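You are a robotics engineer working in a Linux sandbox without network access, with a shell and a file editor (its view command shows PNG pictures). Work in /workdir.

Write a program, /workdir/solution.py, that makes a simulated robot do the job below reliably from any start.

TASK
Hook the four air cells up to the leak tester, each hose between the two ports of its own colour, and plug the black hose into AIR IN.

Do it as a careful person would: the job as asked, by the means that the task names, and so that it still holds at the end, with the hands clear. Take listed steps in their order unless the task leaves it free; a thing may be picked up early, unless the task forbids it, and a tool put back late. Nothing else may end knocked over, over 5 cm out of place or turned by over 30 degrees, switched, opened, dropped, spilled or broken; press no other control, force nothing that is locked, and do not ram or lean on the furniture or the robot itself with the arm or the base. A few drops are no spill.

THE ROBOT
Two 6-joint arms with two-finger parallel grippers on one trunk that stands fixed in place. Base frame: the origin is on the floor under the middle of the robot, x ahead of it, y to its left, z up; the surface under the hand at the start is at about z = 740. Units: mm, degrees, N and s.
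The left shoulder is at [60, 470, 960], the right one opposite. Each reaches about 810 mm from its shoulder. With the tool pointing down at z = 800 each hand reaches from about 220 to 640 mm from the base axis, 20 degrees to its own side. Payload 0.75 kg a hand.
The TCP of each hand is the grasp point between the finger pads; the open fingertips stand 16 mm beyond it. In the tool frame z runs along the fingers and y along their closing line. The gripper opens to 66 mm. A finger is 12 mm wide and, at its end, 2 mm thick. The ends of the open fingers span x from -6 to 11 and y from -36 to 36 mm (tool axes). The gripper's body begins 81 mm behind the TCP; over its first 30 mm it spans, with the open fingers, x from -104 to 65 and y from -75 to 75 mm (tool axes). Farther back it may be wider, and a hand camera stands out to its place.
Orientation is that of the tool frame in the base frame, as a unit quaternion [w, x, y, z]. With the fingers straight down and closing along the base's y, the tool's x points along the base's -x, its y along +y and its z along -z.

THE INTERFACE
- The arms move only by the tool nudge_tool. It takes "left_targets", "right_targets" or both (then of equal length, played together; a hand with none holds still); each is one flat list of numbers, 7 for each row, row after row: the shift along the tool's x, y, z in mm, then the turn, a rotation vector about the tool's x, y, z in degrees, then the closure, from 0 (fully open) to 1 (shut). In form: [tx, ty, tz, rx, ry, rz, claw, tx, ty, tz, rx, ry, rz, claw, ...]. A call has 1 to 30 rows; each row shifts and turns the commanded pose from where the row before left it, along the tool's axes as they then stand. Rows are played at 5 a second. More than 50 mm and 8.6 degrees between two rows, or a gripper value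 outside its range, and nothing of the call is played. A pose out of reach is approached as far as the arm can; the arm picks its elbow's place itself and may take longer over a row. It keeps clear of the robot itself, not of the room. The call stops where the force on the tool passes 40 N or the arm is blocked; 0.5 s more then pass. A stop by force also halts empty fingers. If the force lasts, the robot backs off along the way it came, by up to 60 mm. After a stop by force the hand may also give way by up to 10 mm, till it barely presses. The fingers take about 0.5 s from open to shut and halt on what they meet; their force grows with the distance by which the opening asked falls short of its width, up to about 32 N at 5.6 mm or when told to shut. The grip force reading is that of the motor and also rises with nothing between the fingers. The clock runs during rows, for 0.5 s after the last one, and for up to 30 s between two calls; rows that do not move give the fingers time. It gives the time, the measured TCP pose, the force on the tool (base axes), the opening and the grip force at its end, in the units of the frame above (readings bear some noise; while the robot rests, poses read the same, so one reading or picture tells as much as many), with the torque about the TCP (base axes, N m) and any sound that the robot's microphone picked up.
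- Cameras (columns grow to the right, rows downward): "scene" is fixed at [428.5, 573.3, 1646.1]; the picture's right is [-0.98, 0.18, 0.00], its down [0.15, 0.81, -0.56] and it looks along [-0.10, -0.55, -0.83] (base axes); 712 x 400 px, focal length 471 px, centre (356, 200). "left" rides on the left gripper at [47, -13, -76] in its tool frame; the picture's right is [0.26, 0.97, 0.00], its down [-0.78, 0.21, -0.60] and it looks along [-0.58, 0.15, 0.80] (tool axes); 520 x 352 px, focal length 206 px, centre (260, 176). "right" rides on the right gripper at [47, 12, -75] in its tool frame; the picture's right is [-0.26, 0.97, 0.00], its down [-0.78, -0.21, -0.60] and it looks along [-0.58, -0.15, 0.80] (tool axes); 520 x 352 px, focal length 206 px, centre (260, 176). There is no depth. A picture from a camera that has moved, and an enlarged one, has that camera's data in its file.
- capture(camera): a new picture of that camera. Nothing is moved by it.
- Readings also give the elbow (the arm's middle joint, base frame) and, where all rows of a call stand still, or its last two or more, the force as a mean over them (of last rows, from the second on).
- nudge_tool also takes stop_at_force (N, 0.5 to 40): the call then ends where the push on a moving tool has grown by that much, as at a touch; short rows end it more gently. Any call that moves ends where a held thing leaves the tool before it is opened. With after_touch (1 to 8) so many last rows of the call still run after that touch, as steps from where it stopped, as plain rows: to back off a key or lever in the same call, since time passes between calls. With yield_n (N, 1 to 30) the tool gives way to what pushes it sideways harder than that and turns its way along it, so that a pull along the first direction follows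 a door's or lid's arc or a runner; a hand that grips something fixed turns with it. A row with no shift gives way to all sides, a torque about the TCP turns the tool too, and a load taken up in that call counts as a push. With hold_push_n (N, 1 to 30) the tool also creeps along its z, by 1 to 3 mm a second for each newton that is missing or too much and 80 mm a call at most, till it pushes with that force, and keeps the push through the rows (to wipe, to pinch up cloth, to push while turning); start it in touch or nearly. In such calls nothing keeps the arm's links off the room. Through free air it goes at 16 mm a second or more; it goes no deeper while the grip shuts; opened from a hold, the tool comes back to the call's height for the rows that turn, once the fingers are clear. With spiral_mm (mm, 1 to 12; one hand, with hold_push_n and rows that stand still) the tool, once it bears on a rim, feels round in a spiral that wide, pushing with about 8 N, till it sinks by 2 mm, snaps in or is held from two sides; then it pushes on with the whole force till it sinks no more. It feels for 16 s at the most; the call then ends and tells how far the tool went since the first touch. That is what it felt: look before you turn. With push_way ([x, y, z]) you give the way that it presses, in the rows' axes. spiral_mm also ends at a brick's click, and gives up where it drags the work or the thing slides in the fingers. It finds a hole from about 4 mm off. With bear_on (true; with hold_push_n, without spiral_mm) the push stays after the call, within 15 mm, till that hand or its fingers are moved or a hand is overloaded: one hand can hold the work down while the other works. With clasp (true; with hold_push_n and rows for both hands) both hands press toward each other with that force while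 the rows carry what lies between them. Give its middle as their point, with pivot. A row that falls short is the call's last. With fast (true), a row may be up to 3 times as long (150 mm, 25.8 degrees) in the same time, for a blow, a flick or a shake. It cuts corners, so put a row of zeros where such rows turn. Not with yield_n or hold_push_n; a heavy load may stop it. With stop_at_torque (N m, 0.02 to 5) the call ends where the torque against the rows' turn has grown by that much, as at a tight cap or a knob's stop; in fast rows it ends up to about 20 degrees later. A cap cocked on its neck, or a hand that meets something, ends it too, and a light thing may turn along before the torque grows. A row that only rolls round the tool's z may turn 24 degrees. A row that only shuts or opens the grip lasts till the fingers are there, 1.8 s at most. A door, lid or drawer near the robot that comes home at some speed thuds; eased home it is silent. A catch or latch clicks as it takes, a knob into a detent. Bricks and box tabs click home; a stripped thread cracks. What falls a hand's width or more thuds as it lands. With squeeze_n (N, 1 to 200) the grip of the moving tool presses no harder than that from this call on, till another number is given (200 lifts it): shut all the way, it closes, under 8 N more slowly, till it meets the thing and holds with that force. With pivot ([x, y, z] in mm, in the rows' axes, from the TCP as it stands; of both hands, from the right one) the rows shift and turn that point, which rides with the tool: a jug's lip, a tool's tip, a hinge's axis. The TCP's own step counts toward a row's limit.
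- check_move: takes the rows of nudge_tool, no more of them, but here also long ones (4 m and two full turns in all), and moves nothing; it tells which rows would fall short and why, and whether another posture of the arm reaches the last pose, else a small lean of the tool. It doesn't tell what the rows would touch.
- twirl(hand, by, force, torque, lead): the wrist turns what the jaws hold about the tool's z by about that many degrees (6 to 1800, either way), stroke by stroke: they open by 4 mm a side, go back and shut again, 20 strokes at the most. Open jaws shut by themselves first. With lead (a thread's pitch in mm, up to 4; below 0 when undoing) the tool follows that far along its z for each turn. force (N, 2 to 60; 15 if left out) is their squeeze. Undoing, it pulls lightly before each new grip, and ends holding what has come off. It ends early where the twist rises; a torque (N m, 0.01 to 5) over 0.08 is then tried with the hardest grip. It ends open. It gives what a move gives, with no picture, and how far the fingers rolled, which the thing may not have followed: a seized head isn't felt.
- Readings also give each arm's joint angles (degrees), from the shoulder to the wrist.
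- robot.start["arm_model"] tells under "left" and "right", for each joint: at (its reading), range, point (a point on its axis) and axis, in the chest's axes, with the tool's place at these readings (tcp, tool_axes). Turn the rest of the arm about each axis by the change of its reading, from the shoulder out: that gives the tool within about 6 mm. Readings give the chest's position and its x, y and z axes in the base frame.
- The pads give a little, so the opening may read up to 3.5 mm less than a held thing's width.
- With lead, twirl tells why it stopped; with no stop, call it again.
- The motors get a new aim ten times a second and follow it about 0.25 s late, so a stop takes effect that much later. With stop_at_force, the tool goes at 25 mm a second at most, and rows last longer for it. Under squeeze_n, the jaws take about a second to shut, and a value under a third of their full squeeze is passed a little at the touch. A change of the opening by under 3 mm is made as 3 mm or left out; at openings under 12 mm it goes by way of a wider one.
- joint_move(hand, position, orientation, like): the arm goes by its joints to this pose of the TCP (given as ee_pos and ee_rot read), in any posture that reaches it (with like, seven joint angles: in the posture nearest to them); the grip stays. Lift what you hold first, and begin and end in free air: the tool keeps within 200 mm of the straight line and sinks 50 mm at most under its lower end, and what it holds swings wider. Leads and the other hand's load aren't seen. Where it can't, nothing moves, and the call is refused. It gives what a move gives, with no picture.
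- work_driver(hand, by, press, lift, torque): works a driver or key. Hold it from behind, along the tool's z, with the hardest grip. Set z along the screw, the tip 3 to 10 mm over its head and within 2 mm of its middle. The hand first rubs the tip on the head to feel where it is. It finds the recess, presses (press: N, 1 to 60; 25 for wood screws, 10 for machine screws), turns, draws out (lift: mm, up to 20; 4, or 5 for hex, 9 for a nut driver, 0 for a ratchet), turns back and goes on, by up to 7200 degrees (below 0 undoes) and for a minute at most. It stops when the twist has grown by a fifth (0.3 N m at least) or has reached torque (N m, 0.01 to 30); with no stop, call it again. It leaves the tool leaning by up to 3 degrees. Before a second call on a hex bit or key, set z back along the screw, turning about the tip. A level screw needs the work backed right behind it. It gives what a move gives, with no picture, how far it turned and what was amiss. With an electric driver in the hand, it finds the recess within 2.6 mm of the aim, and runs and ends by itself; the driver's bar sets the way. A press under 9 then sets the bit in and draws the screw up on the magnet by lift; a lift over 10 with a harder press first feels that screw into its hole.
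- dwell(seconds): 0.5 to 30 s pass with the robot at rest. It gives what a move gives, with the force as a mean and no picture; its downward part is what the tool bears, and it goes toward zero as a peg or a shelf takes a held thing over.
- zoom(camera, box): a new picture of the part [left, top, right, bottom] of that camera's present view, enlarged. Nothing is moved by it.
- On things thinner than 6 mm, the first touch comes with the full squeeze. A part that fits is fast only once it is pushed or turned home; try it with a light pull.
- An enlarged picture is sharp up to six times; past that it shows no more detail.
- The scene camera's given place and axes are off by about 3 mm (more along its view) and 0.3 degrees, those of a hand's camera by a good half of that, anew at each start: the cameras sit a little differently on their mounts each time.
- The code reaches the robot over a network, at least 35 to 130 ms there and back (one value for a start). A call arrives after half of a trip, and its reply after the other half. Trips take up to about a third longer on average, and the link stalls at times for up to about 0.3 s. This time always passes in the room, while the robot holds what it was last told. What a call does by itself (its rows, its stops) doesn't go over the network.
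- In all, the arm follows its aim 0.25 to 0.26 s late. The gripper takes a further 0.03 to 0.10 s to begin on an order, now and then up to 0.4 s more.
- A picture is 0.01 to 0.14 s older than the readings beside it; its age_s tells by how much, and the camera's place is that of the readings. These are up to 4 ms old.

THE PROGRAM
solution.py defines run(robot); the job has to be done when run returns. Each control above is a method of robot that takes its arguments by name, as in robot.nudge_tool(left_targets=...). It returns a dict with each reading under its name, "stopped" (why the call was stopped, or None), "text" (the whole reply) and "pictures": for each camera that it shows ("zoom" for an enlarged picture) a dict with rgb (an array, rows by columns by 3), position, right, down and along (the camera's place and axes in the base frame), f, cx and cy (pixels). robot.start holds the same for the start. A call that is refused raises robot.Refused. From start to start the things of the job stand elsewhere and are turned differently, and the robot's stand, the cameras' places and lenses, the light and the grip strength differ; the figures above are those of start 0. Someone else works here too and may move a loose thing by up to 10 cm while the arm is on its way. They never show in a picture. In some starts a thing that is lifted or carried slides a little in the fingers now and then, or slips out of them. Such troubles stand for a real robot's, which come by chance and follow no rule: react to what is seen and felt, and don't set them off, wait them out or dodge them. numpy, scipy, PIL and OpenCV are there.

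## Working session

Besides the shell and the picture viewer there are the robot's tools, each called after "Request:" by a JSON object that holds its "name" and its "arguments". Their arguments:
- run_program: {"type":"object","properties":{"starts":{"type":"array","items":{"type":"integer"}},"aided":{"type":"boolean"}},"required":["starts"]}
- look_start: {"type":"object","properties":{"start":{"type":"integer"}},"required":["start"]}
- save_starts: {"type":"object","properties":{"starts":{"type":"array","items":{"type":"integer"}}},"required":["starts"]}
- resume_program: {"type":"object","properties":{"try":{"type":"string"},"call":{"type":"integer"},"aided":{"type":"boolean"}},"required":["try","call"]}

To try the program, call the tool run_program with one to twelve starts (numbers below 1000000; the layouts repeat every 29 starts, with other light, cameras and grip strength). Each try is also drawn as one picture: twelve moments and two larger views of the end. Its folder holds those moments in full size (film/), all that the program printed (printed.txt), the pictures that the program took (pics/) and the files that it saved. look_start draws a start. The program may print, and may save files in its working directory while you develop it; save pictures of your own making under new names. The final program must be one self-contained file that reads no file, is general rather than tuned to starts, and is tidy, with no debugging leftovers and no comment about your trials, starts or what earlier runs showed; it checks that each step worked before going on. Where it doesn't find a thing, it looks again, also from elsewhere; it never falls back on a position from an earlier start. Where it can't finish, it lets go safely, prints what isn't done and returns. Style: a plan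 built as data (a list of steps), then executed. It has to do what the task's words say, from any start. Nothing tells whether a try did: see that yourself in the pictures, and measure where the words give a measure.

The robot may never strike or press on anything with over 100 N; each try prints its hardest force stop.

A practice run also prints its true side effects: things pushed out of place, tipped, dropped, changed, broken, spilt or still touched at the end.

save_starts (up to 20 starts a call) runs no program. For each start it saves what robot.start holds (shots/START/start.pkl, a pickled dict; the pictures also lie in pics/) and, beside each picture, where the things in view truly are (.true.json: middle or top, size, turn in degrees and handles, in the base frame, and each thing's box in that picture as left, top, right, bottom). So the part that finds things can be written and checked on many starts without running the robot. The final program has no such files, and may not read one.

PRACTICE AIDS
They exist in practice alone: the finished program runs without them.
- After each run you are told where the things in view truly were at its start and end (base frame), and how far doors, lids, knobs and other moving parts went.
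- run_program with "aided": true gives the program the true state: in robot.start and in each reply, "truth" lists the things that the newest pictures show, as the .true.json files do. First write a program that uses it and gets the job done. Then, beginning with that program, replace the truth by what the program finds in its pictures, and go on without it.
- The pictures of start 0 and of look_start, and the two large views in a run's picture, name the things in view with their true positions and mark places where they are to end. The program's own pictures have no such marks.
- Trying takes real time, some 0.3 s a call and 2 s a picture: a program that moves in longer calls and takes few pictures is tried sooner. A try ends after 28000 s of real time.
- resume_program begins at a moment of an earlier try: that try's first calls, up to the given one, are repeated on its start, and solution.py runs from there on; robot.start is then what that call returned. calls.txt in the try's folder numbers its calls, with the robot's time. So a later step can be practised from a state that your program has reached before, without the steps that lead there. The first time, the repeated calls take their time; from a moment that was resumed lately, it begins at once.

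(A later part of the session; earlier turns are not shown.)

```bash
cd /workdir; sed -n 520,960p solution.py
```

```text
    def __init__(self, robot, side):
        self.robot, self.side = robot, side
        self.sign = 1 if side == "left" else -1
        model = robot.start["arm_model"][side]
        chest = Pose(np.array(robot.start["chest position"]), np.array(robot.start["chest axes"]).T)
        self.zero = np.array(model["at"])[self.JOINTS]
        self.limits = np.array(model["range"])[self.JOINTS].T
        self.pivots = chest.apply(np.array(model["point"])[self.JOINTS])
        self.axes = unit(np.array(model["axis"])[self.JOINTS] @ chest.R.T)
        self.home = chest @ Pose(np.array(model["tcp"]), squared(np.array(model["tool_axes"]).T))
        self._lens = View(robot.start["pictures"][side])
        self.mount = self.home.inverse() @ self._lens.pose
        self.offsets = np.zeros(6)
        self.mount_error = np.zeros(6)
        # A joint stays behind its aim by its sag, plus or minus its friction. Both are learnt on the way.
        self.lag = np.column_stack([self.SAG, self.FRICTION])
        self.lag_doubt = np.array([np.diag([0.4, 0.3 * friction]) ** 2 for friction in self.FRICTION])
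        self.q, self.aim = self.zero.copy(), self.zero.copy()
        self.claw = 0.0
        self.snaps = 0              # how often a snap has been heard
        self.reply = robot.start
        self.rest = self.solve(Pose(np.array([110, self.sign * 190, 1100]), hand_turn(-60 * self.sign, 0)))

    def __str__(self):
        return "the %s arm" % self.side

    def chain(self, q):
        """The tool's pose and Jacobian at these joint angles."""
        link = Pose(np.zeros(3), np.eye(3))
        pivots, axes = [], []
        for pivot, axis, angle in zip(self.pivots, self.axes, q - self.zero):
            pivots.append(link.apply(pivot))
            axes.append(link.R @ axis)
            joint = turn(axis * angle)
            link = link @ Pose(pivot - joint @ pivot, joint)
        tool = link @ self.home
        return tool, np.vstack([np.radians(np.cross(axes, tool.p - np.array(pivots))).T, np.array(axes).T])

    def tool(self, q=None):
        return self.chain((self.q if q is None else q) + self.offsets)[0]

    def camera(self, q=None):
        return self.tool(q) @ self.mount.varied(self.mount_error)

    def lens(self, q=None):
        """A stand-in for the hand camera's view, to tell where things would show."""
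        self._lens.pose = self.camera(q)
        return self._lens

    def converge(self, pose, q, point=np.zeros(3), weights=np.eye(3) * 3):
        """Joint angles near q that bring a point of the tool, and its turn, to where they are in pose."""
        q = q.copy()
        for _ in range(40):
            tool, jacobian = self.chain(q)
            moves = jacobian[:3] + np.radians(np.cross(jacobian[3:].T, tool.R @ point)).T
            rows = np.vstack([moves, weights @ jacobian[3:]])
            error = np.r_[pose.apply(point) - tool.apply(point), weights @ turn_vector(pose.R @ tool.R.T)]
            step = np.linalg.solve(rows.T @ rows + 0.003 * np.eye(6), rows.T @ error)
            q += step * min(1, 20 / (np.abs(step).max() + 1e-9))
            if np.abs(step).max() < 0.005:
                break
        return q

    def solve(self, pose):
        """Joint angles for a true tool pose; None if the arm does not get there with ease."""
        way = pose.apply(-WRIST * Z) - self.pivots[1]
        if np.linalg.norm(way) > ARM_LENGTH:
            return None
        q = self.converge(pose, np.array([-self.sign * yaw_of(way), 10, 80, 0, 70, 0]))
        tool = self.chain(q)[0]
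        if np.linalg.norm(tool.p - pose.p) > 0.5 or np.linalg.norm(turn_vector(tool.R @ pose.R.T)) > 0.5:
            return None
        if np.sin(np.radians(q[4])) < 0:
            q = self.converge(pose, q * [1, 1, 1, 1, -1, 1] + [0, 0, 0, 180, 0, 180])
        q = (q - self.offsets + 180) % 360 - 180
        return q if self.room(q) > 0 else None

    def reach(self, pose):
        """Joint angles for a true tool pose that has to be reached."""
        q = self.solve(pose)
        if q is None:
            raise Setback("%s does not reach far enough" % self)
        return q

    def near(self, pose, q=None):
        """Joint angles for a true tool pose that lies close to the present one, or to that of q."""
        q = self.converge(pose, (self.q if q is None else q) + self.offsets) - self.offsets
        return np.clip(q, self.limits[0] + 2, self.limits[1] - 2)

    def room(self, q):
        """How many degrees the joints are from their limits and from a straight elbow or wrist."""
        return min((q - self.limits[0]).min() - 4, (self.limits[1] - q).min() - 4, q[2] - 20, q[4] - 12)

    def gaze(self, point, hand, distance):
        """The tool pose with this turn from which the camera sees a point above the fingers."""
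        return Pose(point - hand @ self.mount.apply(distance * unit(np.array([0, -0.6, 1]))), hand)

    def take(self, reply):
        self.reply = reply
        self.snaps += "snap" in reply["text"]
        w, x, y, z = reply[self.side + "_ee_rot"]
        read = Pose(np.array(reply[self.side + "_ee_pos"]), Rotation.from_quat([x, y, z, w]).as_matrix())
        self.q = self.converge(read, np.array(reply[self.side + "_joint angles"])[self.JOINTS])

    @property
    def gap(self):
        return self.reply[self.side + "_finger_gap"]

    @property
    def force(self):
        return np.array(self.reply[self.side + "_force"])

    def send(self, aims):
        """Plays these aims, one row each where they lie close enough together."""
        aims = [part for start, aim in zip([self.aim, *aims], aims) for part in self.spread(start, aim, 45)]
        for first in range(0, len(aims), 30):
            batch = aims[first:first + 30]
            poses = [self.chain(aim)[0] for aim in (self.aim, *batch)]
            steps = [before.inverse() @ after for before, after in zip(poses, poses[1:])]
            rows = [float(value) for step in steps for value in (*step.p, *turn_vector(step.R), self.claw)]
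            self.take(call(self.robot, "nudge_tool", **{self.side + "_targets": rows}))
            self.aim = batch[-1]
            if self.reply["stopped"] or "out of reach" in self.reply["text"]:
                self.held_up()

    def held_up(self):
        """Brings the aim back to where the arm is and gives up the move."""
        self.aim = self.q.copy()
        self.jump(self.q + self.lag[:, 0])
        raise Setback("%s was held up" % self)

    def jump(self, q):
        """Goes to these joint angles by the robot's own path, which also makes the aim known."""
        pose = self.chain(q)[0]
        x, y, z, w = Rotation.from_matrix(pose.R).as_quat().tolist()
        self.take(call(self.robot, "joint_move", hand=self.side, position=pose.p.tolist(), orientation=[w, x, y, z],
                       like=np.insert(q, 2, 0).tolist()))
        self.aim = q.copy()

    def spread(self, start, goal, stride):
        """Aims from start to goal in rows that move the tool by about a stride at most."""
        speeds = np.array([self.chain(start + (goal - start) * t)[1] @ (goal - start) for t in np.linspace(0, 1, 7)])
        count = int(np.ceil(max(np.linalg.norm(speeds[:, :3], axis=1).max() / stride, 1e-6,
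                                np.linalg.norm(speeds[:, 3:], axis=1).max() / 7, np.abs(goal - start).max() / 14)))
        return [start + (goal - start) * (i + 1) / count for i in range(count)]

    def lead(self, way):
        """How far the aim has to lie from where the joints are to stop, coming this way."""
        return self.lag[:, 0] + self.lag[:, 1] * np.clip(way / 0.04, -1, 1)

    def strain(self, point, force):
        """How much farther the aim has to lie for a point of the tool to press with this force."""
        tool, jacobian = self.chain(self.q + self.offsets)
        torques = (np.degrees(force) @ jacobian[:3] + np.cross(point - tool.p, force) @ jacobian[3:]) / 1000
        return torques / self.STIFFNESS

    def move(self, *stops, stride=35.0, free=True):
        """Moves through these joint angles. A move that ends in free air tells the joints' lag."""
        aims, place, start = [], self.q, self.q
        for stop in stops:
            way = stop - place
            aims += [aim + self.lead(way) for aim in self.spread(place, stop, stride)]
            place = stop
        self.send(aims)
        if np.linalg.norm(self.tool().p - self.tool(place).p) > 22:
            self.held_up()
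        self.lag_doubt[:, 0, 0] += min(0.4, 0.008 * np.abs(self.q - start).max()) ** 2
        if len(stops) == 1:
            way = np.where(np.abs(self.q - start) > 0.1, self.q - start, way)
        for joint in np.flatnonzero(free & (np.abs(way) > (0.1 if len(stops) == 1 else 0.6))):
            row = np.array([1, np.sign(way[joint])])
            doubt = self.lag_doubt[joint]
            gain = doubt @ row / (row @ doubt @ row + 0.1 ** 2)
            self.lag[joint] += gain * np.clip(self.aim[joint] - self.q[joint] - row @ self.lag[joint], -0.8, 0.8)
            doubt -= np.outer(gain, row @ doubt)
        self.lag = np.column_stack([np.clip(self.lag[:, 0], self.SAG - 1.3, self.SAG + 1.3),
                                    np.clip(self.lag[:, 1], 0.3 * self.FRICTION, 2.5 * self.FRICTION)])

    def ask_gap(self, gap):
        """Sets the opening for the rows that follow."""
        self.claw = float(np.clip(1 - gap / FULL_GAP, 0, 1))

    def grip(self, gap):
        """Takes any push off the tool, then opens or shuts the fingers."""
        with suppress(Setback):     # a stop takes the push off as well
            self.move(self.q, free=False)
        self.ask_gap(gap)
        self.send([self.aim])

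    def slide(self, *poses, stride=15.0, free=True):
        """Moves through these tool poses, which lie close by."""
        self.move(*[self.near(pose) for pose in poses], stride=stride, free=free)

    def look(self, points=None, most=6.0):
        """A picture of the hand camera with its true pose, enlarged round these points if given."""
        self.send([self.aim])       # lets the arm settle
        if points is None:
            reply = call(self.robot, "capture", camera=self.side)
        else:
            reply = call(self.robot, "zoom", camera=self.side, box=box_round(self.lens(), points, most))
        view = View(reply["pictures"][self.side if points is None else "zoom"])
        view.joints, view.pose, view.tool = self.q, self.camera(), self.tool()
        return view


def box_round(lens, points, most=6.0):
    """The least part of a camera's picture that still shows these points."""
    pixels = np.clip(lens.project(points), 0, lens.size)
    span = np.clip((np.ptp(pixels, axis=0) / lens.size).max(), 1 / most, 1) * lens.size
    corner = np.clip((pixels.min(0) + pixels.max(0) - span) / 2, 0, lens.size - span)
    return [int(round(v)) for v in (*corner, *(corner + span))]


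@dataclass
class Sighting:
    """The ports of a panel that one picture showed: where each colour seemed to be in the camera's frame."""
    arm: Arm
    joints: np.ndarray
    panel: Panel
    ports: dict

    def gaps(self):
        """How far the ports lie beside their lines of sight, as the calibration now stands."""
        seen = np.array(list(self.ports.values()))
        expected = self.arm.camera(self.joints).local([self.panel.port(colour).p for colour in self.ports])
        return (unit(expected) * np.linalg.norm(seen, axis=1, keepdims=True) - seen).ravel()


def calibrate(arms, panels, sightings):
    """Fits joint offsets, camera mounts and panel poses to the ports seen."""
    spreads = np.r_[1.0, 0.5, 0.5, 3, 3, 4, 1.5, 1.5, 2.5, 0.2, 0.2, 0.2]
    guess = np.r_[np.concatenate([np.r_[arm.offsets, arm.mount_error] for arm in arms]),
                  np.concatenate([np.r_[panel.pose.p, yaw_of(panel.pose.R[:, 0])] for panel in panels])]

    def misfit(values):
        for arm, part in zip(arms, values[:12 * len(arms)].reshape(-1, 12)):
            arm.offsets, arm.mount_error = part[:6].copy(), part[6:].copy()
        for panel, part in zip(panels, values[12 * len(arms):].reshape(-1, 4)):
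            panel.pose = Pose(part[:3].copy(), turn(part[3] * Z))
        gaps = np.concatenate([sighting.gaps() for sighting in sightings]) / 0.2
        return np.r_[np.sign(gaps) * np.sqrt(8 * (np.sqrt(1 + gaps ** 2 / 4) - 1)),
                     values[:12 * len(arms)] / np.tile(spreads, len(arms)),
                     [(panel.pose.p[2] - PORT_HEIGHT) / 0.5 for panel in panels]]

    misfit(least_squares(misfit, guess, max_nfev=40).x)


# ---------------------------------------------------------------- the cell

class Cell:
    """The two arms and the two panels: where they are and how to move among them."""
    TRAVEL_HEIGHT = 845.0

    def __init__(self, robot):
        self.robot = robot
        self.arms = {side: Arm(robot, side) for side in ("left", "right")}
        self.panels = make_panels()
        self.tester, self.rack = self.panels
        self.scene = View(robot.start["pictures"]["scene"])
        self.sightings = []

    def arms_for(self, panel):
        return sorted(self.arms.values(), key=lambda arm: arm.side != panel.hand)

    def clearance(self, tool, gap=30):
        """How far the hand at this pose is from the panels and the stand, and its body from the bench."""
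        body = tool.apply(HAND_BODY)
        points = np.vstack([body, tool.apply(finger_points(gap))])
        return min(body[:, 2].min() - BENCH - 15, box_distance(points, [STAND]).min(),
                   *[panel.clearance(points).min() for panel in self.panels if panel.pose])

    def raised(self, arm, q):
        """Joint angles for the same hand turn, high enough to travel and well clear of things."""
        tool = arm.tool(q)
        rise = max(0.0, self.TRAVEL_HEIGHT - tool.p[2])
        poses = [tool.shifted((rise + up) * Z + ahead * X) for up in (0, 40) for ahead in (0, -20, 20, -40, 40, -65)]
        return arm.near(max(poses, key=lambda pose: min(30, self.clearance(pose))), q)

    def travel(self, arm, goal):
        """Moves up, across and down to the goal by a way that is clear."""
        if not self.parked(arm, goal):
            self.park(*[other for other in self.arms.values() if other is not arm])
        start, end = self.raised(arm, arm.q), self.raised(arm, goal)
        hubs = [arm.solve(Pose(np.array([300, arm.sign * y, z]), hand_turn(0, 10)))
                for y, z in ((150, 930), (300, 930), (200, 1030))]
        for way in [[start, end]] + [[start, hub, end] for hub in hubs if hub is not None]:
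            tools = [arm.tool(q) for a, b in zip(way, way[1:]) for q in arm.spread(a, b, 25)]
            if all(self.clearance(tool) > 12 and tool.p[2] > self.TRAVEL_HEIGHT - 35 for tool in tools):
                return arm.move(*way, goal)
        raise Setback("there is no clear way for %s" % arm)

    def parked(self, arm, q):
        return np.abs(arm.rest - q).max() < 8

    def park(self, *arms):
        for arm in arms:
            if not self.parked(arm, arm.q):
                self.travel(arm, arm.rest)

    def go(self, arm, pose):
        """Brings the tool to a pose: straight if that is near and the way clear, else over the top."""
        goal = arm.reach(pose)
        tools = [arm.tool(q) for q in arm.spread(arm.q, goal, 10)]
        least = min(12, self.clearance(arm.tool()) - 1, self.clearance(pose) - 1)
        if len(tools) < 12 and all(self.clearance(tool) > least for tool in tools):
            arm.move(goal, stride=25)
        else:
            self.travel(arm, goal)

    def look_at(self, panel, point, radius, yaw=0.0, tilts=(15, 0, -15), distances=(200, 260)):
        """A picture of a place before a panel, from the first hand pose that has a clear sight of it."""
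        yaw = np.clip((yaw + 110) % 180 - 110 if abs(yaw) > 110 else yaw, -100, 100)
        for arm, share, tilt, lean, distance in itertools.product(
                self.arms_for(panel), (1, 0.5, 0), tilts, (0, 15, -15, 30, -30), distances):
            pose = arm.gaze(point, hand_turn(yaw * share, tilt, lean), distance)
            if self.clearance(pose) > 20 and (pose @ arm.mount).p[0] < panel.pose.p[0] - 35:
                goal = arm.solve(pose)
                if goal is not None and abs(goal[3]) < 110:
                    self.go(arm, pose)
                    return arm.look(around(point, radius))
        raise Setback("no hand gets near enough to look")

    def overview(self, panel, wider=0.0):
        """The scene camera's picture of the bench before a panel."""
        self.park(*self.arms.values())
        corners = panel.pose.apply([(x, y, BENCH - PORT_HEIGHT) for x in (-BENCH_DEPTH - 45, 20)
                                    for y in (panel.reach[0] - wider, panel.reach[1] + wider)])
        return View(call(self.robot, "zoom", camera="scene", box=box_round(self.scene, corners))["pictures"]["zoom"])

    def on_bench(self, view, points, overhang, margin):
        """Whether points lie on the bench before the panels, or this far beyond its edge,
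        with a line of sight that passes the panels by this margin."""
        x, y, _ = self.tester.pose.local(points).T
        fits = (x > -BENCH_DEPTH - overhang) & (x < 80) & (np.abs(y + 220) < 620)
        for height in np.arange(0, min(260, view.pose.p[2] - BENCH), 12):
            along = points + (view.pose.p - points) * height / (view.pose.p[2] - BENCH)
            for panel in self.panels:
                fits &= panel.clearance(along) > margin
        return fits

    def survey(self, panel):
        """Finds a panel and calibrates its arm on the ports; a look at the other panel ties the two arms together."""
        arm = self.arms[panel.hand]
        self.park(*self.arms.values())
        for x, y, tilt in ((310, 0, 42), (360, 0, 42), (330, 70, 48), (330, -70, 48), (260, 0, 35)):
            self.travel(arm, arm.reach(Pose(np.array([x, panel.side + y, 970]), hand_turn(0, tilt, 10 * arm.sign))))
            view = arm.look()
            if find_panel(view, panel):
                break
        else:
            raise Setback("the %s's ports were not found" % panel.name)
        self.sight(arm, view, panel)
        self.tour(arm, panel, 7, 26)
        for other in self.panels:
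            if other is not panel and other.pose:
                self.tour(arm, other, 3, 45)

    def tour(self, arm, panel, count, margin):
        """Calibrates on a panel's ports from so many stations, with this margin round them in the pictures."""
        stations = self.stations(arm, panel, count)
        while stations:
            self.travel(arm, stations.pop(np.linalg.norm(np.array(stations) - arm.q, axis=1).argmin()))
            ports = self.ports_in_sight(arm, arm.q, panel)
            if ports:
                self.sight(arm, arm.look(np.vstack([around(port, margin) for port in ports])), panel)

    def ports_in_sight(self, arm, q, panel):
        """The coloured ports that the hand camera would see clear of the fingers and not too aslant."""
        lens = arm.lens(q)
        ports = np.array([panel.port(colour).p for colour in COLOURS])
        pixels = lens.project(ports)
        facing = unit(ports - lens.pose.p) @ panel.pose.R[:, 0] > 0.5
        return list(ports[facing & ((pixels > 16) & (pixels < [504, 105])).all(1)])

    def stations(self, arm, panel, count):
        """Postures, as unlike as may be, from which the hand camera sees the ports."""
        options = []
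        for yaw, tilt, lean, distance, y in itertools.product(
                (-25, 0, 25), (20, 35, 50), (-30, 0, 30), (165, 240), (-panel.pitch, panel.pitch / 2)):
            pose = arm.gaze(panel.pose.apply(y * Y), hand_turn(yaw, tilt, lean), distance)
            q = arm.solve(pose)
            if q is not None and pose.p[2] > 812 and abs(q[3]) < 110 and self.clearance(pose, FULL_GAP) > 35:
                if len(self.ports_in_sight(arm, q, panel)) >= 3:
                    options.append(q)
        chosen = [arm.q]
        for _ in range(min(count, len(options))):
            chosen.append(max(options, key=lambda q: np.linalg.norm(np.array(chosen) - q, axis=1).min()))
        return chosen[1:]

    def sight(self, arm, view, panel):
        """Looks for the panel's ports in a picture and calibrates on them."""
        discs = {}
        for colour in COLOURS:
            port = panel.port(colour)
            blobs = [view.pose.p + view.rays(blob) * view.pose.local(port.p)[2] for blob in round_blobs(view, colour)]
            guess = min(blobs, key=lambda blob: np.linalg.norm(blob - port.p), default=None)
            if guess is not None and np.linalg.norm(guess - port.p) < 60:
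                discs[colour] = fit_disc(view, colour, Pose(guess, port.R), 3)
        self.learn(arm, view, panel, discs)

    def learn(self, arm, view, panel, discs):
        """Adds measured ports to the calibration."""
        ports = {colour: view.pose.local(disc.p) for colour, disc in discs.items() if disc}
        if ports:
            self.sightings.append(Sighting(arm, view.joints, panel, ports))
            calibrate(list(self.arms.values()), [found for found in self.panels if found.pose], self.sightings)
            view.pose = arm.camera(view.joints)


# ------------------------------------------------------------ finding plugs

@dataclass(eq=False)
class End:
    """One end of a hose, and the port that it belongs in."""
    panel: Panel
    colour: str
    misses: list = field(default_factory=list)      # grasps that failed, and where
    drags: int = 0                                  # how often its hose was to be drawn along
    room: float = np.inf                            # how far from the bench's edge it lay at first
    offered: bool = False                           # whether it may have been left in the port

    def __str__(self):
        return "the %s hose's plug for the %s" % (self.colour, self.panel.name)

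    @property
    def port(self):
        return self.panel.port(self.colour)

    @property
    def done(self):
        return self.colour in self.panel.plugged


def anchor(cell, end):
    """Where the hose's other end is held fast, and how far from there this end reaches; None if it is loose."""
    if end.colour == "black":
        return cell.tester.pose.apply(REGULATOR_OUTLET), 230.0
    for panel in cell.panels:
        if panel is not end.panel and end.colour in panel.plugged:
            return panel.port(end.colour).apply(-PLUG_FACE * X), 520.0
```

```bash
cd /workdir; sed -n 960,1470p solution.py
```

```text
            return panel.port(end.colour).apply(-PLUG_FACE * X), 520.0
    return None


def loose_plugs(cell, view, end, height_sd, near=None):
    """The plugs in a picture that may be this end, the likeliest first."""
    fast = anchor(cell, end)

    def allowed(points):
        fits = cell.on_bench(view, points, 18 if end.colour == "black" else 55, -8)
        if near is not None:
            fits &= np.linalg.norm(points - near, axis=1) < 45
        if fast is None:
            return fits & ((cell.tester.pose.local(points)[:, 1] > -290) == (end.panel is cell.tester))
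        distance = np.linalg.norm(points - view.on_level(view.project(fast[0]), BENCH + PLUG_RADIUS), axis=1)
        return fits & (distance > 28) & (distance < fast[1] + 250)

    plugs = find_plugs(view, end.colour, allowed, height_sd)
    return plugs


def sweep(cell, panel):
    """Yields hand camera pictures that together cover the bench before a panel, from its front edge on."""
    ys = np.linspace(panel.reach[0] + 60, panel.reach[1] - 60, 3)
    for x, y in [*[(-BENCH_DEPTH - 5, y) for y in ys], *[(-BENCH_DEPTH / 2, y) for y in ys[::-1]]]:
        spot = panel.pose.apply([x, y, BENCH - PORT_HEIGHT])
        with suppress(Setback):
            yield cell.look_at(panel, spot, 150, distances=(290, 240))


def search(cell, end):
    """Yields where the plug seems to lie, with a picture of what lies round it, from ever more viewpoints."""
    panels = [end.panel]
    if end.colour != "black" and anchor(cell, end):
        panels += [panel for panel in cell.panels if panel is not end.panel]
    for panel in panels:
        view = cell.overview(panel)
        for plug in loose_plugs(cell, view, end, 0.5)[:3]:
            yield plug, view
    for panel in panels:
        for view in sweep(cell, panel):
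            for plug in loose_plugs(cell, view, end, 3.0)[:2]:
                yield plug, view


def to_edge(cell, end):
    """How far the end lies from the bench's front edge; negative if it is beyond it or not to be seen."""
    for plug, _ in search(cell, end):
        return BENCH_DEPTH + end.panel.pose.local(plug.p)[0]
    return -np.inf


def locate(cell, end):
    """The plug as a hand camera sees it from above (None if it is not found), and the points of other hoses."""
    for guess, overview in search(cell, end):
        with suppress(Setback):
            view = cell.look_at(end.panel, guess.p, 50, yaw_of(guess.R[:, 0]))
            for plug in loose_plugs(cell, view, end, 4.0, guess.p):
                return plug, other_hoses(cell, overview, end.colour) + np.clip(plug.p - guess.p, -15, 15)
    return None, None


def other_hoses(cell, view, colour):
    """Points of the bench that are covered by any other colour, or over which a hose hangs from its port."""
    tint = np.max([view.tint(other) for other in (*COLOURS, "black") if other != colour], 0)
    hanging = [panel.port(other).apply([-out, 0, BENCH + HOSE_RADIUS - PORT_HEIGHT])
               for panel in cell.panels for other in panel.plugged for out in range(20, 110, 10)]
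    return np.vstack([view.on_level(np.argwhere(tint > 0.5)[:, ::-1], BENCH + HOSE_RADIUS), *hanging])


# ------------------------------------------------------------ handling plugs

@dataclass(frozen=True)
class Grasp:
    """A way to take a lying thing by its sides, with the fingertips level with its underside."""
    arm: Arm
    tilt: float
    lean: float = 0.0
    flip: float = 0.0

    def pose(self, thing, gap=TAKING_GAP, rise=0.0):
        yaw = yaw_of(thing.R[:, 0]) + self.flip
        hand = hand_turn(yaw, self.tilt, self.lean)
        floor = thing.p[2] - PLUG_RADIUS if thing.p[2] > BENCH + PLUG_RADIUS + 4 else BENCH
        height = floor + 1.5 - (finger_points(gap) @ hand[2]).min()
        middle = thing.p - 2 * heading(yaw - self.flip) + hand[:, 2] * (height - thing.p[2]) / hand[2, 2]
        return Pose(middle + rise * turn(self.lean * heading(yaw)) @ Z, hand)

    def ease(self, cell, thing):
        """How much room the hand and the joints have at this grasp; 0 if it will not do."""
        room = cell.clearance(self.pose(thing), TAKING_GAP)
        for rise in (0, 50):
            q = self.arm.solve(self.pose(thing, rise=rise)) if room > 0 else None
            room = 0 if q is None else min(room, 2 * self.arm.room(q))
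        return room

    def held(self, plug, tool=None):
        """The plug's pose in the tool frame once the pads have centred it and set it parallel to them."""
        local = (tool or self.pose(plug)).inverse() @ plug
        return in_fingers(Pose(local.p * [1, 0, 1], level_frame(local.p, local.R[:, 0] * [1, 0, 1]).R))


def in_fingers(held):
    """The same plug in the tool frame, with its y toward the closing line and its z toward the hand."""
    axis = held.R[:, 0]
    side = -np.sign(axis[0]) * unit(Y - axis * axis[1])
    return Pose(held.p, np.column_stack([axis, side, np.cross(axis, side)]))


def plugging_pose(port, held, roll):
    """The tool pose that has the held plug home in the port, rolled about the port's axis."""
    return port @ Pose(-PLUG_FACE * X, turn(roll * X)) @ held.inverse()


def sighting_pose(port, held, roll, aside):
    """The tool pose from which the camera sees the port past the held plug and its hose."""
    home = plugging_pose(port, held, roll)
    way = port.R[:, 0]
    return home.shifted(PLUG_FACE * way - home.R[:, 2] * 48 / max(0.3, home.R[:, 2] @ way) + aside * port.R[:, 1])


def best_roll(cell, arm, port, held, margin=0.0):
    """The roll about the port's axis that leaves the arm most at ease; None if none leaves this margin."""
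    options = []
    for roll in (0, 12, -12, 24, -24, 36, -36):
        home = plugging_pose(port, held, roll)
        if cell.clearance(home, TAKING_GAP) > margin - 1:
            qs = [arm.solve(pose) for pose in (home, sighting_pose(port, held, roll, 0))]
            room = min(25, *[-1 if q is None else arm.room(q) for q in qs])
            if room > margin:
                options.append((room - 0.2 * abs(roll), roll))
    return max(options)[1] if options else None


def plugging_grasp(cell, end, plug, shunned=()):
    """A grasp from which the plug can go straight into its port, if there is one."""
    for tilts, arm in itertools.product(((40, 34, 46), (27,)), cell.arms_for(end.panel)):
        for lean, tilt in itertools.product((0, 10, -10), tilts):
            grasp = Grasp(arm, tilt, lean)
            if grasp not in shunned and grasp.ease(cell, plug) > 5:
                if best_roll(cell, arm, end.port, grasp.held(plug), 3) is not None:
                    return grasp
    return None


def moving_grasp(cell, end, thing, leans, shunned=()):
    """The most upright grasp by which a plug or hose can be moved, if there is one."""
    for lean in leans:
        grasps = [Grasp(arm, tilt, side * lean, flip) for flip in (0, 180) for arm in cell.arms_for(end.panel)
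                  for tilt in (0, 15, -15) for side in {1, -1 if lean else 1}]
        eases = {grasp: min(15, grasp.ease(cell, thing)) for grasp in grasps if grasp not in shunned}
        if max(eases.values(), default=0) > 4:
            return max(eases, key=eases.get)
    return None


def line_up(cell, grasp, end, plug):
    """Hovers over a plug and measures it with the hand camera until the hand is lined up.

    Gives its pose, and whether another hose lies on it.
    """
    arm = grasp.arm
    arm.ask_gap(30)
    for _ in range(4):
        if grasp.ease(cell, plug) < 1:
            raise Setback("%s is out of reach" % end)
        cell.go(arm, grasp.pose(plug, rise=32))
        view = arm.look(around(plug.p, 45))
        seen = loose_plugs(cell, view, end, 3.0, plug.p)
        seen = [other for other in seen if angle_between(other.R[:, 0], plug.R[:, 0]) < 60]
        if not seen:
            seen, agreement = fit_plug(view, end.colour, plug, lying_prior(3.0, 6), (5, 3, 1.5, 0.8))
            if agreement < 0.4:
                raise Setback("%s is not where it was seen" % end)
            seen = [seen]
        before, plug = plug, seen[0]
        if np.linalg.norm(plug.p - before.p) < 10 and angle_between(plug.R[:, 0], before.R[:, 0]) < 10:
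            return plug, crossed(view, end.colour, plug)
    raise Setback("%s could not be measured" % end)


def pinch(grasp, thing, width):
    """Grips a thing of this width that lies on the bench."""
    arm = grasp.arm
    arm.ask_gap(TAKING_GAP)
    arm.slide(grasp.pose(thing, rise=28), grasp.pose(thing, rise=14), stride=20)
    above = grasp.pose(thing, rise=12)
    if abs(above.local(arm.tool().p)[1]) > 1.5:
        arm.slide(above)
    if np.linalg.norm(arm.tool().p - above.p) > 9.5:
        raise Setback("something is in the way of the fingers")
    gaps = (TAKING_GAP, width + 3) if abs(grasp.lean) > 10 else (TAKING_GAP,)
    for gap in gaps:        # the lower finger of a leaning hand rises as it closes, so the hand follows it down
        arm.ask_gap(gap)
        for sink in (2, 4.5):
            pose = grasp.pose(thing, gap).shifted(-sink * Z)
            arm.slide(pose, stride=8, free=False)
            if arm.tool().p[2] > pose.p[2] + 1.2 or arm.force[2] > 14:
                break
    arm.grip(0)


def pick_up(cell, grasp, plug):
    """Draws a plug back from under any hose that crosses its nipple and lifts it. Gives its pose in the fingers."""
    pinch(grasp, plug, 2 * PLUG_RADIUS)
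    held = grasp.held(plug, grasp.arm.tool())
    drawn = [plug.shifted(-back * heading(yaw_of(plug.R[:, 0]))) for back in (25, 15)]
    place = next((place for place in drawn if grasp.ease(cell, place) > 1), plug)
    grasp.arm.slide(grasp.pose(place, rise=6), grasp.pose(place, rise=45), stride=20)
    return held


def holds_plug(arm):
    return arm.claw == 1 and abs(arm.gap - 2 * PLUG_RADIUS + 1.5) < 2.5


def measure_held(arm, colour, held):
    """Measures the plug in the fingers. Gives its pose in the tool frame, or None if it is not made out."""
    view = arm.look(around(arm.tool().apply(held.p), 24))
    hidden = among_fingers(view, 2 * PLUG_RADIUS, 60 if colour == "black" else 0)

    def prior(pose):
        local = view.tool.inverse() @ pose
        return [*((local.p - held.p * [1, 0, 1]) / [4, 1.2, 4]), np.degrees(local.R[1, 0]) / 2,
                np.degrees(local.R[:, 0] @ held.R[:, 2]) / 10]

    fits = []
    for slide, pitch in ((0, 0), (5, 0), (-5, 0), (0, 15), (0, -15)):
        guess = view.tool @ held.varied([slide, 0, 0, 0, pitch, 0])
        fits.append(fit_plug(view, colour, guess, prior, (4, 2.5, 1.5, 0.8, 0.5), hidden))
        if fits[-1][1] > 0.7:
            break
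    plug, agreement = max(fits, key=lambda fit: fit[1])
    local = view.tool.inverse() @ plug
    if agreement > 0.4 and crossed(view, colour, plug):
        raise Setback("another hose is caught on the %s plug" % colour)
    return in_fingers(local) if agreement > 0.4 else None


def likeliest_hole(misses):
    """Where on a port's face the hole most likely is, given the spots at which the nipple met the face."""
    grid = np.dstack(np.meshgrid(*[np.arange(-4, 4.1, 0.25)] * 2))
    odds = np.exp(-(grid ** 2).sum(2) / 3.5)
    for miss in misses:
        odds /= 1 + np.exp(4 * (1.3 - np.linalg.norm(grid - miss, axis=2)))
    return grid.reshape(-1, 2)[cv2.GaussianBlur(odds, (0, 0), 3).argmax()]


class Feed:
    """A held plug on its way along a port's axis. Depths are those of the nipple's tip behind the face."""

    def __init__(self, arm, end, port, held, roll):
        self.arm, self.end, self.port, self.held = arm, end, port, held
        self.home = plugging_pose(port, held, roll)
        self.way, self.up = port.R[:, 0], port.R @ turn(roll * X) @ Z
        self.centre = np.zeros(2)       # where on the face the hole is taken to be
        self.entered = False

    def tip(self):
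        return self.port.local(self.arm.tool().apply(self.held.apply(PLUG_TIP * X)))

    def pose(self, depth):
        return self.home.shifted(self.port.R @ np.r_[depth - PLUG_TIP + PLUG_FACE, self.centre])

    def enter(self):
        """Takes the hole to be where the nipple now is."""
        self.centre, self.entered = self.tip()[1:], True

    def peck(self):
        """Sets the nipple at one likely spot after another, till it goes in."""
        misses = []
        self.arm.slide(self.pose(-21).shifted(8 * self.up), self.pose(-15))
        while len(misses) < 5 and holds_plug(self.arm):
            self.centre = likeliest_hole(misses)
            for depth in (-10, -6.5, -3.5, -3, -3, -2.5):
                self.arm.slide(self.pose(depth))
                error = np.linalg.norm(self.tip()[1:] - self.centre)
                if depth > -7 and error > 4.5:
                    raise Setback("the hand is held back")
                if depth > -4 and error < 0.7:
                    break
            self.push()
            if self.entered:
                return
            misses.append(self.tip()[1:])

    def push(self):
        """Feeds the plug on along the axis, pressing harder as it resists, till it snaps in or stands on the face."""
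        arm = self.arm
        force, trim, snaps, stops = 0.0, np.zeros(6), arm.snaps, 0
        for _ in range(24):
            depth = self.tip()[0]
            goal = arm.near(self.pose(depth + (2.5 if force < 7 else 1.5)))
            try:
                arm.send([goal + arm.lead(goal - arm.q) + arm.strain(self.port.p, force * self.way) + trim])
            except Setback:
                stops += 1
            reached = self.tip()[0]
            if arm.snaps > snaps:
                self.entered = True
                self.end.panel.plugged.add(self.end.colour)
                return
            if reached > 3.5 and not self.entered:
                self.enter()
                trim[:] = 0
            trim += 0.5 * (arm.near(self.pose(reached)) - arm.q)
            if reached - depth < 1.5:
                force += 3.5 if np.linalg.norm(arm.force) < 35 else 7
            if force > (40 if self.entered else 11) or reached > 19 or stops > 1 or not holds_plug(arm):
                return

    def back_out(self):
        """Draws the plug back clear of the face, or lets go of it if it is stuck."""
        try:
            self.arm.slide(self.pose(-10), self.pose(-17), stride=6)
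        except Setback:
            self.let_go()
            raise

    def let_go(self):
        let_go(self.arm, -8 * self.way + 45 * self.up)


def let_go(arm, away):
    """Opens the fingers and draws the hand away."""
    arm.grip(TAKING_GAP)
    arm.slide(arm.tool().shifted(away))


def insert(cell, arm, end, held):
    """Carries the held plug to its port and feeds it in, measuring both anew for each go."""
    for go, aside in enumerate(np.array([22, -22, 30, -14]) * cell.arms[end.panel.hand].sign):
        roll = best_roll(cell, arm, end.port, held)
        if roll is None:
            raise Setback("%s sits badly in the fingers" % end)
        poses = [sighting_pose(end.port, held, roll, aside * share) for share in (1, -1, 0)]
        cell.go(arm, next(pose for pose in poses if arm.solve(pose) is not None))
        if not holds_plug(arm):
            raise Setback("%s has left the fingers" % end)
        view = arm.look(around(end.port.p, 30))
        cell.learn(arm, view, end.panel, {end.colour: fit_disc(view, end.colour, end.port, 6)})
        disc = fit_disc(view, end.colour, end.port, 4)
        measured = measure_held(arm, end.colour, held)
        held = measured or held
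        if measured is None or (disc is None and go == 0):
            continue
        home = plugging_pose(end.port, held, roll)
        if cell.clearance(home, 2 * PLUG_RADIUS) > -1 and arm.solve(home) is not None:
            feed = Feed(arm, end, disc or end.port, held, roll)
            end.offered = True
            with suppress(Setback):
                feed.peck()
            if feed.entered:
                return feed.let_go()
            feed.back_out()
    raise Setback("%s did not go in" % end)


def standing_out(cell, end):
    """Looks at a port: how far its plug stands out from home, or None if it holds none."""
    for yaw in (0, 25 * cell.arms[end.panel.hand].sign):
        view = cell.look_at(end.panel, end.port.apply(-12 * X), 35, yaw, (35, 25, 45, 15), (150, 200))
        port = fit_disc(view, end.colour, end.port, 4) or end.port

        def prior(pose):
            return [*(port.local(pose.p)[1:] / 0.8), *(np.degrees(pose.R[:, 0] @ port.R)[1:] / 2.5)]

        fits = [fit_plug(view, end.colour, port.varied([-PLUG_FACE - out, 0, 0, 0, 0, 0]), prior, (3, 1.5, 0.8))
                for out in (0, 5, 10)]
        plug, agreement = max(fits, key=lambda fit: fit[1])
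        if agreement > 0.4:
            return -port.local(plug.p)[0] - PLUG_FACE
    return None


def plugging_arms(cell, end):
    """The arms that reach the end's port, each with a plug's usual place in its fingers and the roll for that."""
    for arm in cell.arms_for(end.panel):
        held = Grasp(arm, TILT).held(level_frame((BENCH + PLUG_RADIUS) * Z, X))
        roll = best_roll(cell, arm, end.port, held, 3)
        if roll is not None:
            yield arm, held, roll


def take_hold(cell, end, out):
    """Grips a plug that stands so far out of its port."""
    for arm, held, roll in plugging_arms(cell, end):
        feed = Feed(arm, end, end.port, held, roll)
        pose = feed.home.shifted(-out * feed.way)
        arm.ask_gap(TAKING_GAP + 4)
        cell.go(arm, pose.shifted(-8 * feed.way + 45 * feed.up))
        arm.slide(pose.shifted(15 * feed.up), pose, stride=10, free=False)
        arm.grip(0)
        feed = Feed(arm, end, end.port, measure_held(arm, end.colour, held) or held, roll)
        feed.enter()
        return feed
    raise Setback("%s is out of reach" % end)


def press_in(cell, end, out):
    """Pushes a plug home that stands out of its port."""
    feed = take_hold(cell, end, out)
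    if holds_plug(feed.arm):
        feed.push()
    feed.let_go()


def take_out(cell, end, out):
    """Draws a plug out of its port and lays it down, to be rid of a hose that may be caught on its nipple."""
    others = other_hoses(cell, cell.overview(end.panel), end.colour)
    feed = take_hold(cell, end, out)
    feed.back_out()
    if holds_plug(feed.arm):
        before_port = end.port.varied([-150, 0, BENCH + PLUG_RADIUS - PORT_HEIGHT, 0, 0, 0])
        lay_down(cell, feed.arm, end, feed.held, before_port, others)
    else:
        feed.let_go()


def lying_places(cell, end, plug, others):
    """Poses on the free bench that the plug may be moved to, the handiest first."""
    y = cell.tester.pose.local(plug.p)[1]
    spots = cell.tester.pose.apply([(u, y + v, BENCH + PLUG_RADIUS - PORT_HEIGHT)
                                    for u in np.arange(-BENCH_DEPTH + 45, -85, 12) for v in np.arange(-240, 241, 20)])
    fast = anchor(cell, end)
    if fast:
        spots = spots[np.linalg.norm(spots - fast[0], axis=1) < max(fast[1], np.linalg.norm(plug.p - fast[0]) - 10)]
    tree = cKDTree(np.vstack([others, np.zeros(3)])[:, :2])
    places = []
    for yaw in range(-90, 91, 15):
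        axis = heading(yaw)
        gaps = np.min([tree.query((spots + s * axis)[:, :2])[0] for s in (-22, 0, 18)], 0)
        moves = spots - plug.p
        costs = (np.linalg.norm(moves, axis=1) + 1.5 * np.maximum(0, -moves @ plug.R[:, 0])
                 + 2 * angle_between(axis, plug.R[:, 0]) + 12 * np.maximum(0, 24 - gaps))
        places += [(cost, spot, axis) for cost, spot in zip(costs, spots)]
    return (level_frame(spot, axis) for _, spot, axis in sorted(places, key=lambda place: place[0]))


def lay_down(cell, arm, end, held, plug, others):
    """Lays the held plug, which came from the pose plug, where it can be taken for plugging in."""
    takers = [Grasp(taker, TILT) for taker, _, _ in plugging_arms(cell, end)]
    for place in lying_places(cell, end, plug, others):
        if any(all(taker.ease(cell, place.varied([0, 0, 0, 0, 0, yaw])) > 15 for yaw in (10, -10)) for taker in takers):
            pose = place @ held.inverse()
            pose = pose.shifted(max(0, BENCH + 2.5 - pose.apply(finger_points(TAKING_GAP))[:, 2].min()) * Z)
            if cell.clearance(pose, TAKING_GAP) > 8 and arm.solve(pose) is not None:
                cell.go(arm, pose.shifted(25 * Z))
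                arm.slide(pose, stride=10, free=False)
                return let_go(arm, 45 * Z)
    raise Setback("there is no place to lay %s" % end)


def drags(cell, end, plug):
    """Ways to draw a hose's end toward the middle of the free bench: a stretch to pinch, a grasp and a shift.

    The hose is looked for with the scene camera and the hand cameras by turns.
    """
    views = [cell.overview(end.panel, 170)] if end.drags % 2 else list(sweep(cell, end.panel))
    fast = anchor(cell, end)
    stretches = [stretch for view in views
                 for stretch in find_stretches(view, end.colour, lambda points: cell.on_bench(view, points, 0, 5))]
    stretches = [stretch for stretch in stretches if continued(stretch, stretches)]
    if end.colour == "black":
        stretches = [stretch for stretch in stretches if np.linalg.norm(stretch.p - fast[0]) < fast[1] + 60]
    if not stretches:
        return
    root = fast[0] if fast else end.port.apply(-1000 * cell.arms[end.panel.hand].sign * Y)
    tail = plug.p if plug else max((stretch.p for stretch in stretches), key=lambda p: np.linalg.norm(p - root))
    others = cKDTree(np.vstack([np.zeros(3), *[other_hoses(cell, view, end.colour) for view in views],
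                                *[place for _, place in end.misses]]))
    stretches = [stretch for stretch in stretches if 45 < np.linalg.norm(stretch.p - tail) < 330]
    for stretch in sorted(stretches, key=lambda s: np.linalg.norm(s.p - tail) + 15 * max(0, 20 - others.query(s.p)[0])):
        grasp = moving_grasp(cell, end, stretch, (0, 12, 20))
        (x, y, _), (tail_x, tail_y, _) = cell.tester.pose.local([stretch.p, tail])
        across = np.clip(x - 1.2 * (tail_x + BENCH_DEPTH / 2), 45 - BENCH_DEPTH, -70) - x
        for share in (1, 0.7) if grasp else ():
            shift = share * cell.tester.pose.R @ [across, np.copysign(70, y - tail_y), 0]
            if grasp.ease(cell, stretch.shifted(shift)) > 4:
                yield stretch, grasp, shift


def drag_clear(cell, end, plug):
    """Frees a plug that cannot be gripped, or is not to be seen, by drawing its hose along."""
    end.drags += 1
    for stretch, grasp, shift in drags(cell, end, plug):
        arm = grasp.arm
        end.misses.append((None, stretch.p))
        arm.ask_gap(30)
        cell.go(arm, grasp.pose(stretch, rise=32))
        view = arm.look(around(stretch.p, 45))
        seen = find_stretches(view, end.colour, lambda points: np.linalg.norm(points - stretch.p, axis=1) < 40)
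        seen = min(seen, key=lambda other: np.linalg.norm(other.p - stretch.p), default=None)
        if seen is None:
            raise Setback("the %s hose is not where it was seen" % end.colour)
        stretch = level_frame(seen.p, seen.R[:, 0] * np.sign(seen.R[:, 0] @ stretch.R[:, 0]))
        if grasp.ease(cell, stretch) < 1:
            raise Setback("the %s hose is out of reach" % end.colour)
        pinch(grasp, stretch, 2 * HOSE_RADIUS)
        arm.slide(grasp.pose(stretch, rise=45), stride=20)
        if arm.gap < 1.5:
            raise Setback("the %s hose is not in the fingers" % end.colour)
        way = [grasp.pose(stretch).shifted(share * shift + up * Z) for share, up in ((0.5, 40), (1, 30), (1, 6))]
        arm.slide(*way, free=False)
        return let_go(arm, 45 * Z)
    raise Setback("%s %s" % (end, "cannot be gripped where it lies" if plug else "was not found"))


# ------------------------------------------------------------------ the job

def fold(cell, arm):
```

```bash
cd /workdir; sed -n 1470,1660p solution.py
```

```text
def fold(cell, arm):
    """Takes an arm from where it started to its place of rest."""
    arm.jump(arm.rest)
    if not cell.parked(arm, arm.q):
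        raise Setback("%s did not get to its place of rest" % arm)


def survey(cell, panel):
    cell.survey(panel)


def size_up(cell, end):
    end.room = to_edge(cell, end)


def bring_in(cell, end):
    """Draws an end back that hangs over the bench's edge, where it might take its hose down."""
    for _ in range(3):
        plug, _ = locate(cell, end)
        if plug and end.panel.pose.local(plug.p)[0] > -BENCH_DEPTH:
            return
        drag_clear(cell, end, plug)


def rescue(cell, end):
    """Connects an end out of turn if it has come near the bench's edge."""
    if not end.done and to_edge(cell, end) < EDGE_MARGIN:
        connect(cell, end)


def choose_grasp(cell, end, plug):
    """A grasp that has not failed here yet, and whether it serves for plugging in or only for moving the plug."""
    missed = [grasp for grasp, place in end.misses if np.linalg.norm(place - plug.p) < 20]
    grasp = plugging_grasp(cell, end, plug, missed) if len(missed) < 2 else None
    if grasp or len(missed) > 2:
        return grasp, True
    steep = (35, 42) if end.drags > 1 else ()       # less sure than drawing the hose along
    return moving_grasp(cell, end, plug, (0, 12, 20, 28, *steep), missed), False


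def connect(cell, end):
    """Brings a hose's end into its port, by way of a handier place on the bench if need be."""
    if end.offered and seat(cell, end):
        return
    for _ in range(5):
        plug, others = locate(cell, end)
        grasp, direct = choose_grasp(cell, end, plug) if plug else (None, False)
        if grasp is None:
            drag_clear(cell, end, plug)
            continue
        arm = grasp.arm
        end.misses.append((grasp, plug.p))
        plug, buried = line_up(cell, grasp, end, plug)
        if buried and end.drags < 2:
            drag_clear(cell, end, plug)
            continue
        held = pick_up(cell, grasp, plug)
        if not holds_plug(arm):
            raise Setback("%s is not in the fingers" % end)
        try:
            if direct:
                insert(cell, arm, end, held)
        finally:
            if holds_plug(arm):
                lay_down(cell, arm, end, held, plug, others)
        if direct:
            if not seat(cell, end):
                raise Setback("%s is not in its port" % end)
            return
    raise Setback("%s could not be laid ready" % end)


def seat(cell, end):
    """Tells whether the end's port holds its plug, home. One that stands out, or was not heard to snap, is pushed on.

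    If that does not help, it is taken out again.
    """
    for pushes in range(3):
        out = standing_out(cell, end)
        if out is not None and (out < 3 and end.done or out < 1.5 and pushes == 2):
            end.panel.plugged.add(end.colour)
            return True
        end.panel.plugged.discard(end.colour)
        if out is None:
            break
        if pushes == 2:
            take_out(cell, end, out)
        else:
            press_in(cell, end, max(out, 0))
    end.offered = False
    return False


def secure(cell, end):
    """Looks once more at an end, and connects it anew if it has come out."""
    end.offered = True
    connect(cell, end)


def withdraw(cell):
    """Lets go of anything that is still held, just over the bench, and parks both arms."""
    for arm in cell.arms.values():
        if arm.claw == 1:
            low = arm.tool().shifted((BENCH + 22 - arm.tool().p[2]) * Z)
            with suppress(Setback):
                if arm.gap > 3 and cell.clearance(low) > 15:
                    arm.slide(low, free=False)
            with suppress(Setback):
                let_go(arm, 40 * Z)
        try:
            cell.park(arm)
        except Setback:
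            for q in (cell.raised(arm, arm.q), arm.rest):
                with suppress(Setback):
                    arm.jump(q)


@dataclass
class Step:
    stage: int
    action: callable
    subject: object
    tries: int


def plan_survey(cell, ends):
    """The steps that find out where everything is."""
    return [*[Step(0, fold, arm, 2) for arm in cell.arms.values()],
            *[Step(0, survey, panel, 3) for panel in cell.panels],
            *[Step(0, size_up, end, 2) for end in ends]]


def plan_job(cell, ends):
    """The steps that connect the hoses, then the air supply.

    One end of each hose goes first: those that might slide off the bench, then those close by a panel, which
    others would bury, then the rest in an order in which no hose crosses a free port. With its second end a hose
    bows out and sweeps what lies before it toward the edge, so the second ends follow from the front to the back.
    """
    mates = {end: other for end, other in itertools.permutations(ends, 2) if other.colour == end.colour}
    ranked = sorted(ends, key=lambda end: (
        np.clip(end.room, 0, EDGE_MARGIN), cell.panels.index(end.panel), end.room < BENCH_DEPTH - 95,
        end.panel.slots[end.colour] * cell.arms[end.panel.hand].sign))
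    firsts = [end for end in ranked if ranked.index(end) < ranked.index(mates[end])]
    seconds = sorted((mates[end] for end in firsts), key=lambda end: end.room + mates[end].room)
    supply = End(cell.tester, "black")
    return [*[Step(1, bring_in, end, 3) for end in ranked if end.room < 0],
            *[step for end in firsts for step in (Step(2, connect, end, 9), Step(2, rescue, mates[end], 3))],
            *[Step(2, connect, end, 9) for end in seconds],
            *[Step(3, secure, end, 6) for end in reversed(firsts + seconds)],
            Step(4, connect, supply, 9),
            *[Step(5, secure, end, 6) for end in (*ends, supply) if end.panel is cell.tester]]


def execute(cell, plan):
    """Carries out the steps. One that fails is tried again: at once, or every third time at the end of its stage.

    Gives the last setback of each subject that was given up. Nothing goes on without the steps of stage 0.
    """
    given_up = {}
    while plan:
        step = plan.pop(0)
        try:
            step.action(cell, step.subject)
            given_up.pop(step.subject, None)
        except (Setback, ValueError, cv2.error) as setback:     # a fit that breaks down is a setback too
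            withdraw(cell)
            step.tries -= 1
            if step.tries > 0:
                plan.insert(0 if step.tries % 3 else sum(other.stage <= step.stage for other in plan), step)
                continue
            given_up[step.subject] = setback
            if step.stage == 0:
                break
    return given_up


def run(robot):
    cell = Cell(robot)
    ends = [End(panel, colour) for panel in cell.panels for colour in COLOURS]
    given_up = execute(cell, plan_survey(cell, ends))
    if given_up:
        print("Not done: no hose is plugged in.")
    else:
        given_up = execute(cell, plan_job(cell, ends))
    withdraw(cell)
    for subject, setback in given_up.items():
        print("Not done: %s (%s)." % (subject, setback))
```

```bash
cd /workdir; grep -n -B1 -A3 "plugs = find_plugs" dev/p5_plug.py; tail -3 dev/p2_vis.py | cat -A | cut -c1-80; head -4 dev/p3_arm.py | cat -A | cut -c1-80; cat dev/build.py; grep -n "^# ---" -B3 solution.py | cut -c1-90; for s in 149 164 155; do echo == $s; grep -n "STOP\|SETBACK\|STEP\|step" runs/024_start$s/dbg.txt | cut -c1-150 | head -60; done
```

```text
49-
50:    plugs = find_plugs(view, end.colour, allowed, height_sd)
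51-    keep("seek", view, end.colour, plugs)  #DBG
52-    dbg("seek", [(*np.round(plug.p, 1).tolist(), round(yaw_of(plug.R[:, 0])), round(np.degrees(plug.R[2, 0]))) for plug in plugs])  #DBG
53-    return plugs
        outward = np.abs(y) - gap / 2$
        return ((z < FINGER_END + 1) & (np.abs(x) < width + 1) & (outward > -0.7
    return test$
$
# -------------------------------------------------------------------- arms$
$
def call(robot, control, **arguments):$
import sys,re
final='final' in sys.argv
job=[a for a in sys.argv[1:] if a.endswith('.py')] or ['p4_job.py','p5_plug.py','p6_plan.py']
parts=['p1_geo.py','p2_vis.py','p3_arm.py']+job
s=''.join(open('/workdir/dev/'+p).read() for p in parts)
if final: s=''.join(l for l in s.splitlines(True) if not l.rstrip().endswith('#DBG'))
else: s+=open('/workdir/dev/dbg.py').read()
compile(s,'solution.py','exec'); open('/workdir/solution.py','w').write(s); open('/workdir/tmp/sol.py','w').write(s)
47-    """An attempt did not work out; the step may be tried again."""
48-
49-
50:# ---------------------------------------------------------------- geometry
--
193-    return tester, rack
194-
195-
196:# ------------------------------------------------------------------ vision
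--
498-        return ((z < FINGER_END + 1) & (np.abs(x) < width + 1) & (outward > -0.7) & (o
499-    return test
500-
501:# -------------------------------------------------------------------- arms
--
765-    misfit(least_squares(misfit, guess, max_nfev=40).x)
766-
767-
768:# ---------------------------------------------------------------- the cell
--
927-            view.pose = arm.camera(view.joints)
928-
929-
930:# ------------------------------------------------------------ finding plugs
--
1027-    return np.vstack([view.on_level(np.argwhere(tint > 0.5)[:, ::-1], BENCH + HOSE_RA
1028-
1029-
1030:# ------------------------------------------------------------ handling plugs
--
1465-    raise Setback("%s %s" % (end, "cannot be gripped where it lies" if plug else "was
1466-
1467-
1468:# ------------------------------------------------------------------ the job
== 149
101:STOP stopped in row 1 (left hand): the force on the tool passed its limit at 40 N (the readings are from after the stop); the commanded pose is no
217:STOP stopped in row 1 (left hand): the arm was blocked; the commanded pose is now the measured one [] [440.18 -63.58 795.47]
220:STOP stopped in row 3 (left hand): the arm was blocked; the commanded pose is now the measured one [] [440.7  -63.6  795.77]
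298:STOP stopped in row 1 (left hand): the arm was blocked; the commanded pose is now the measured one [] [442.35  -7.98 798.25]
== 164
83:STOP stopped in row 3 (right hand): the held thing left the tool; the commanded pose is now the measured one [] [ 416.24 -238.14  789.01]
85:SETBACK the right arm was held up 
147:SETBACK the yellow hose is not in the fingers 
== 155
178:SETBACK the red hose is out of reach 
390:SETBACK the red hose's plug for the rack is not in the fingers 
```

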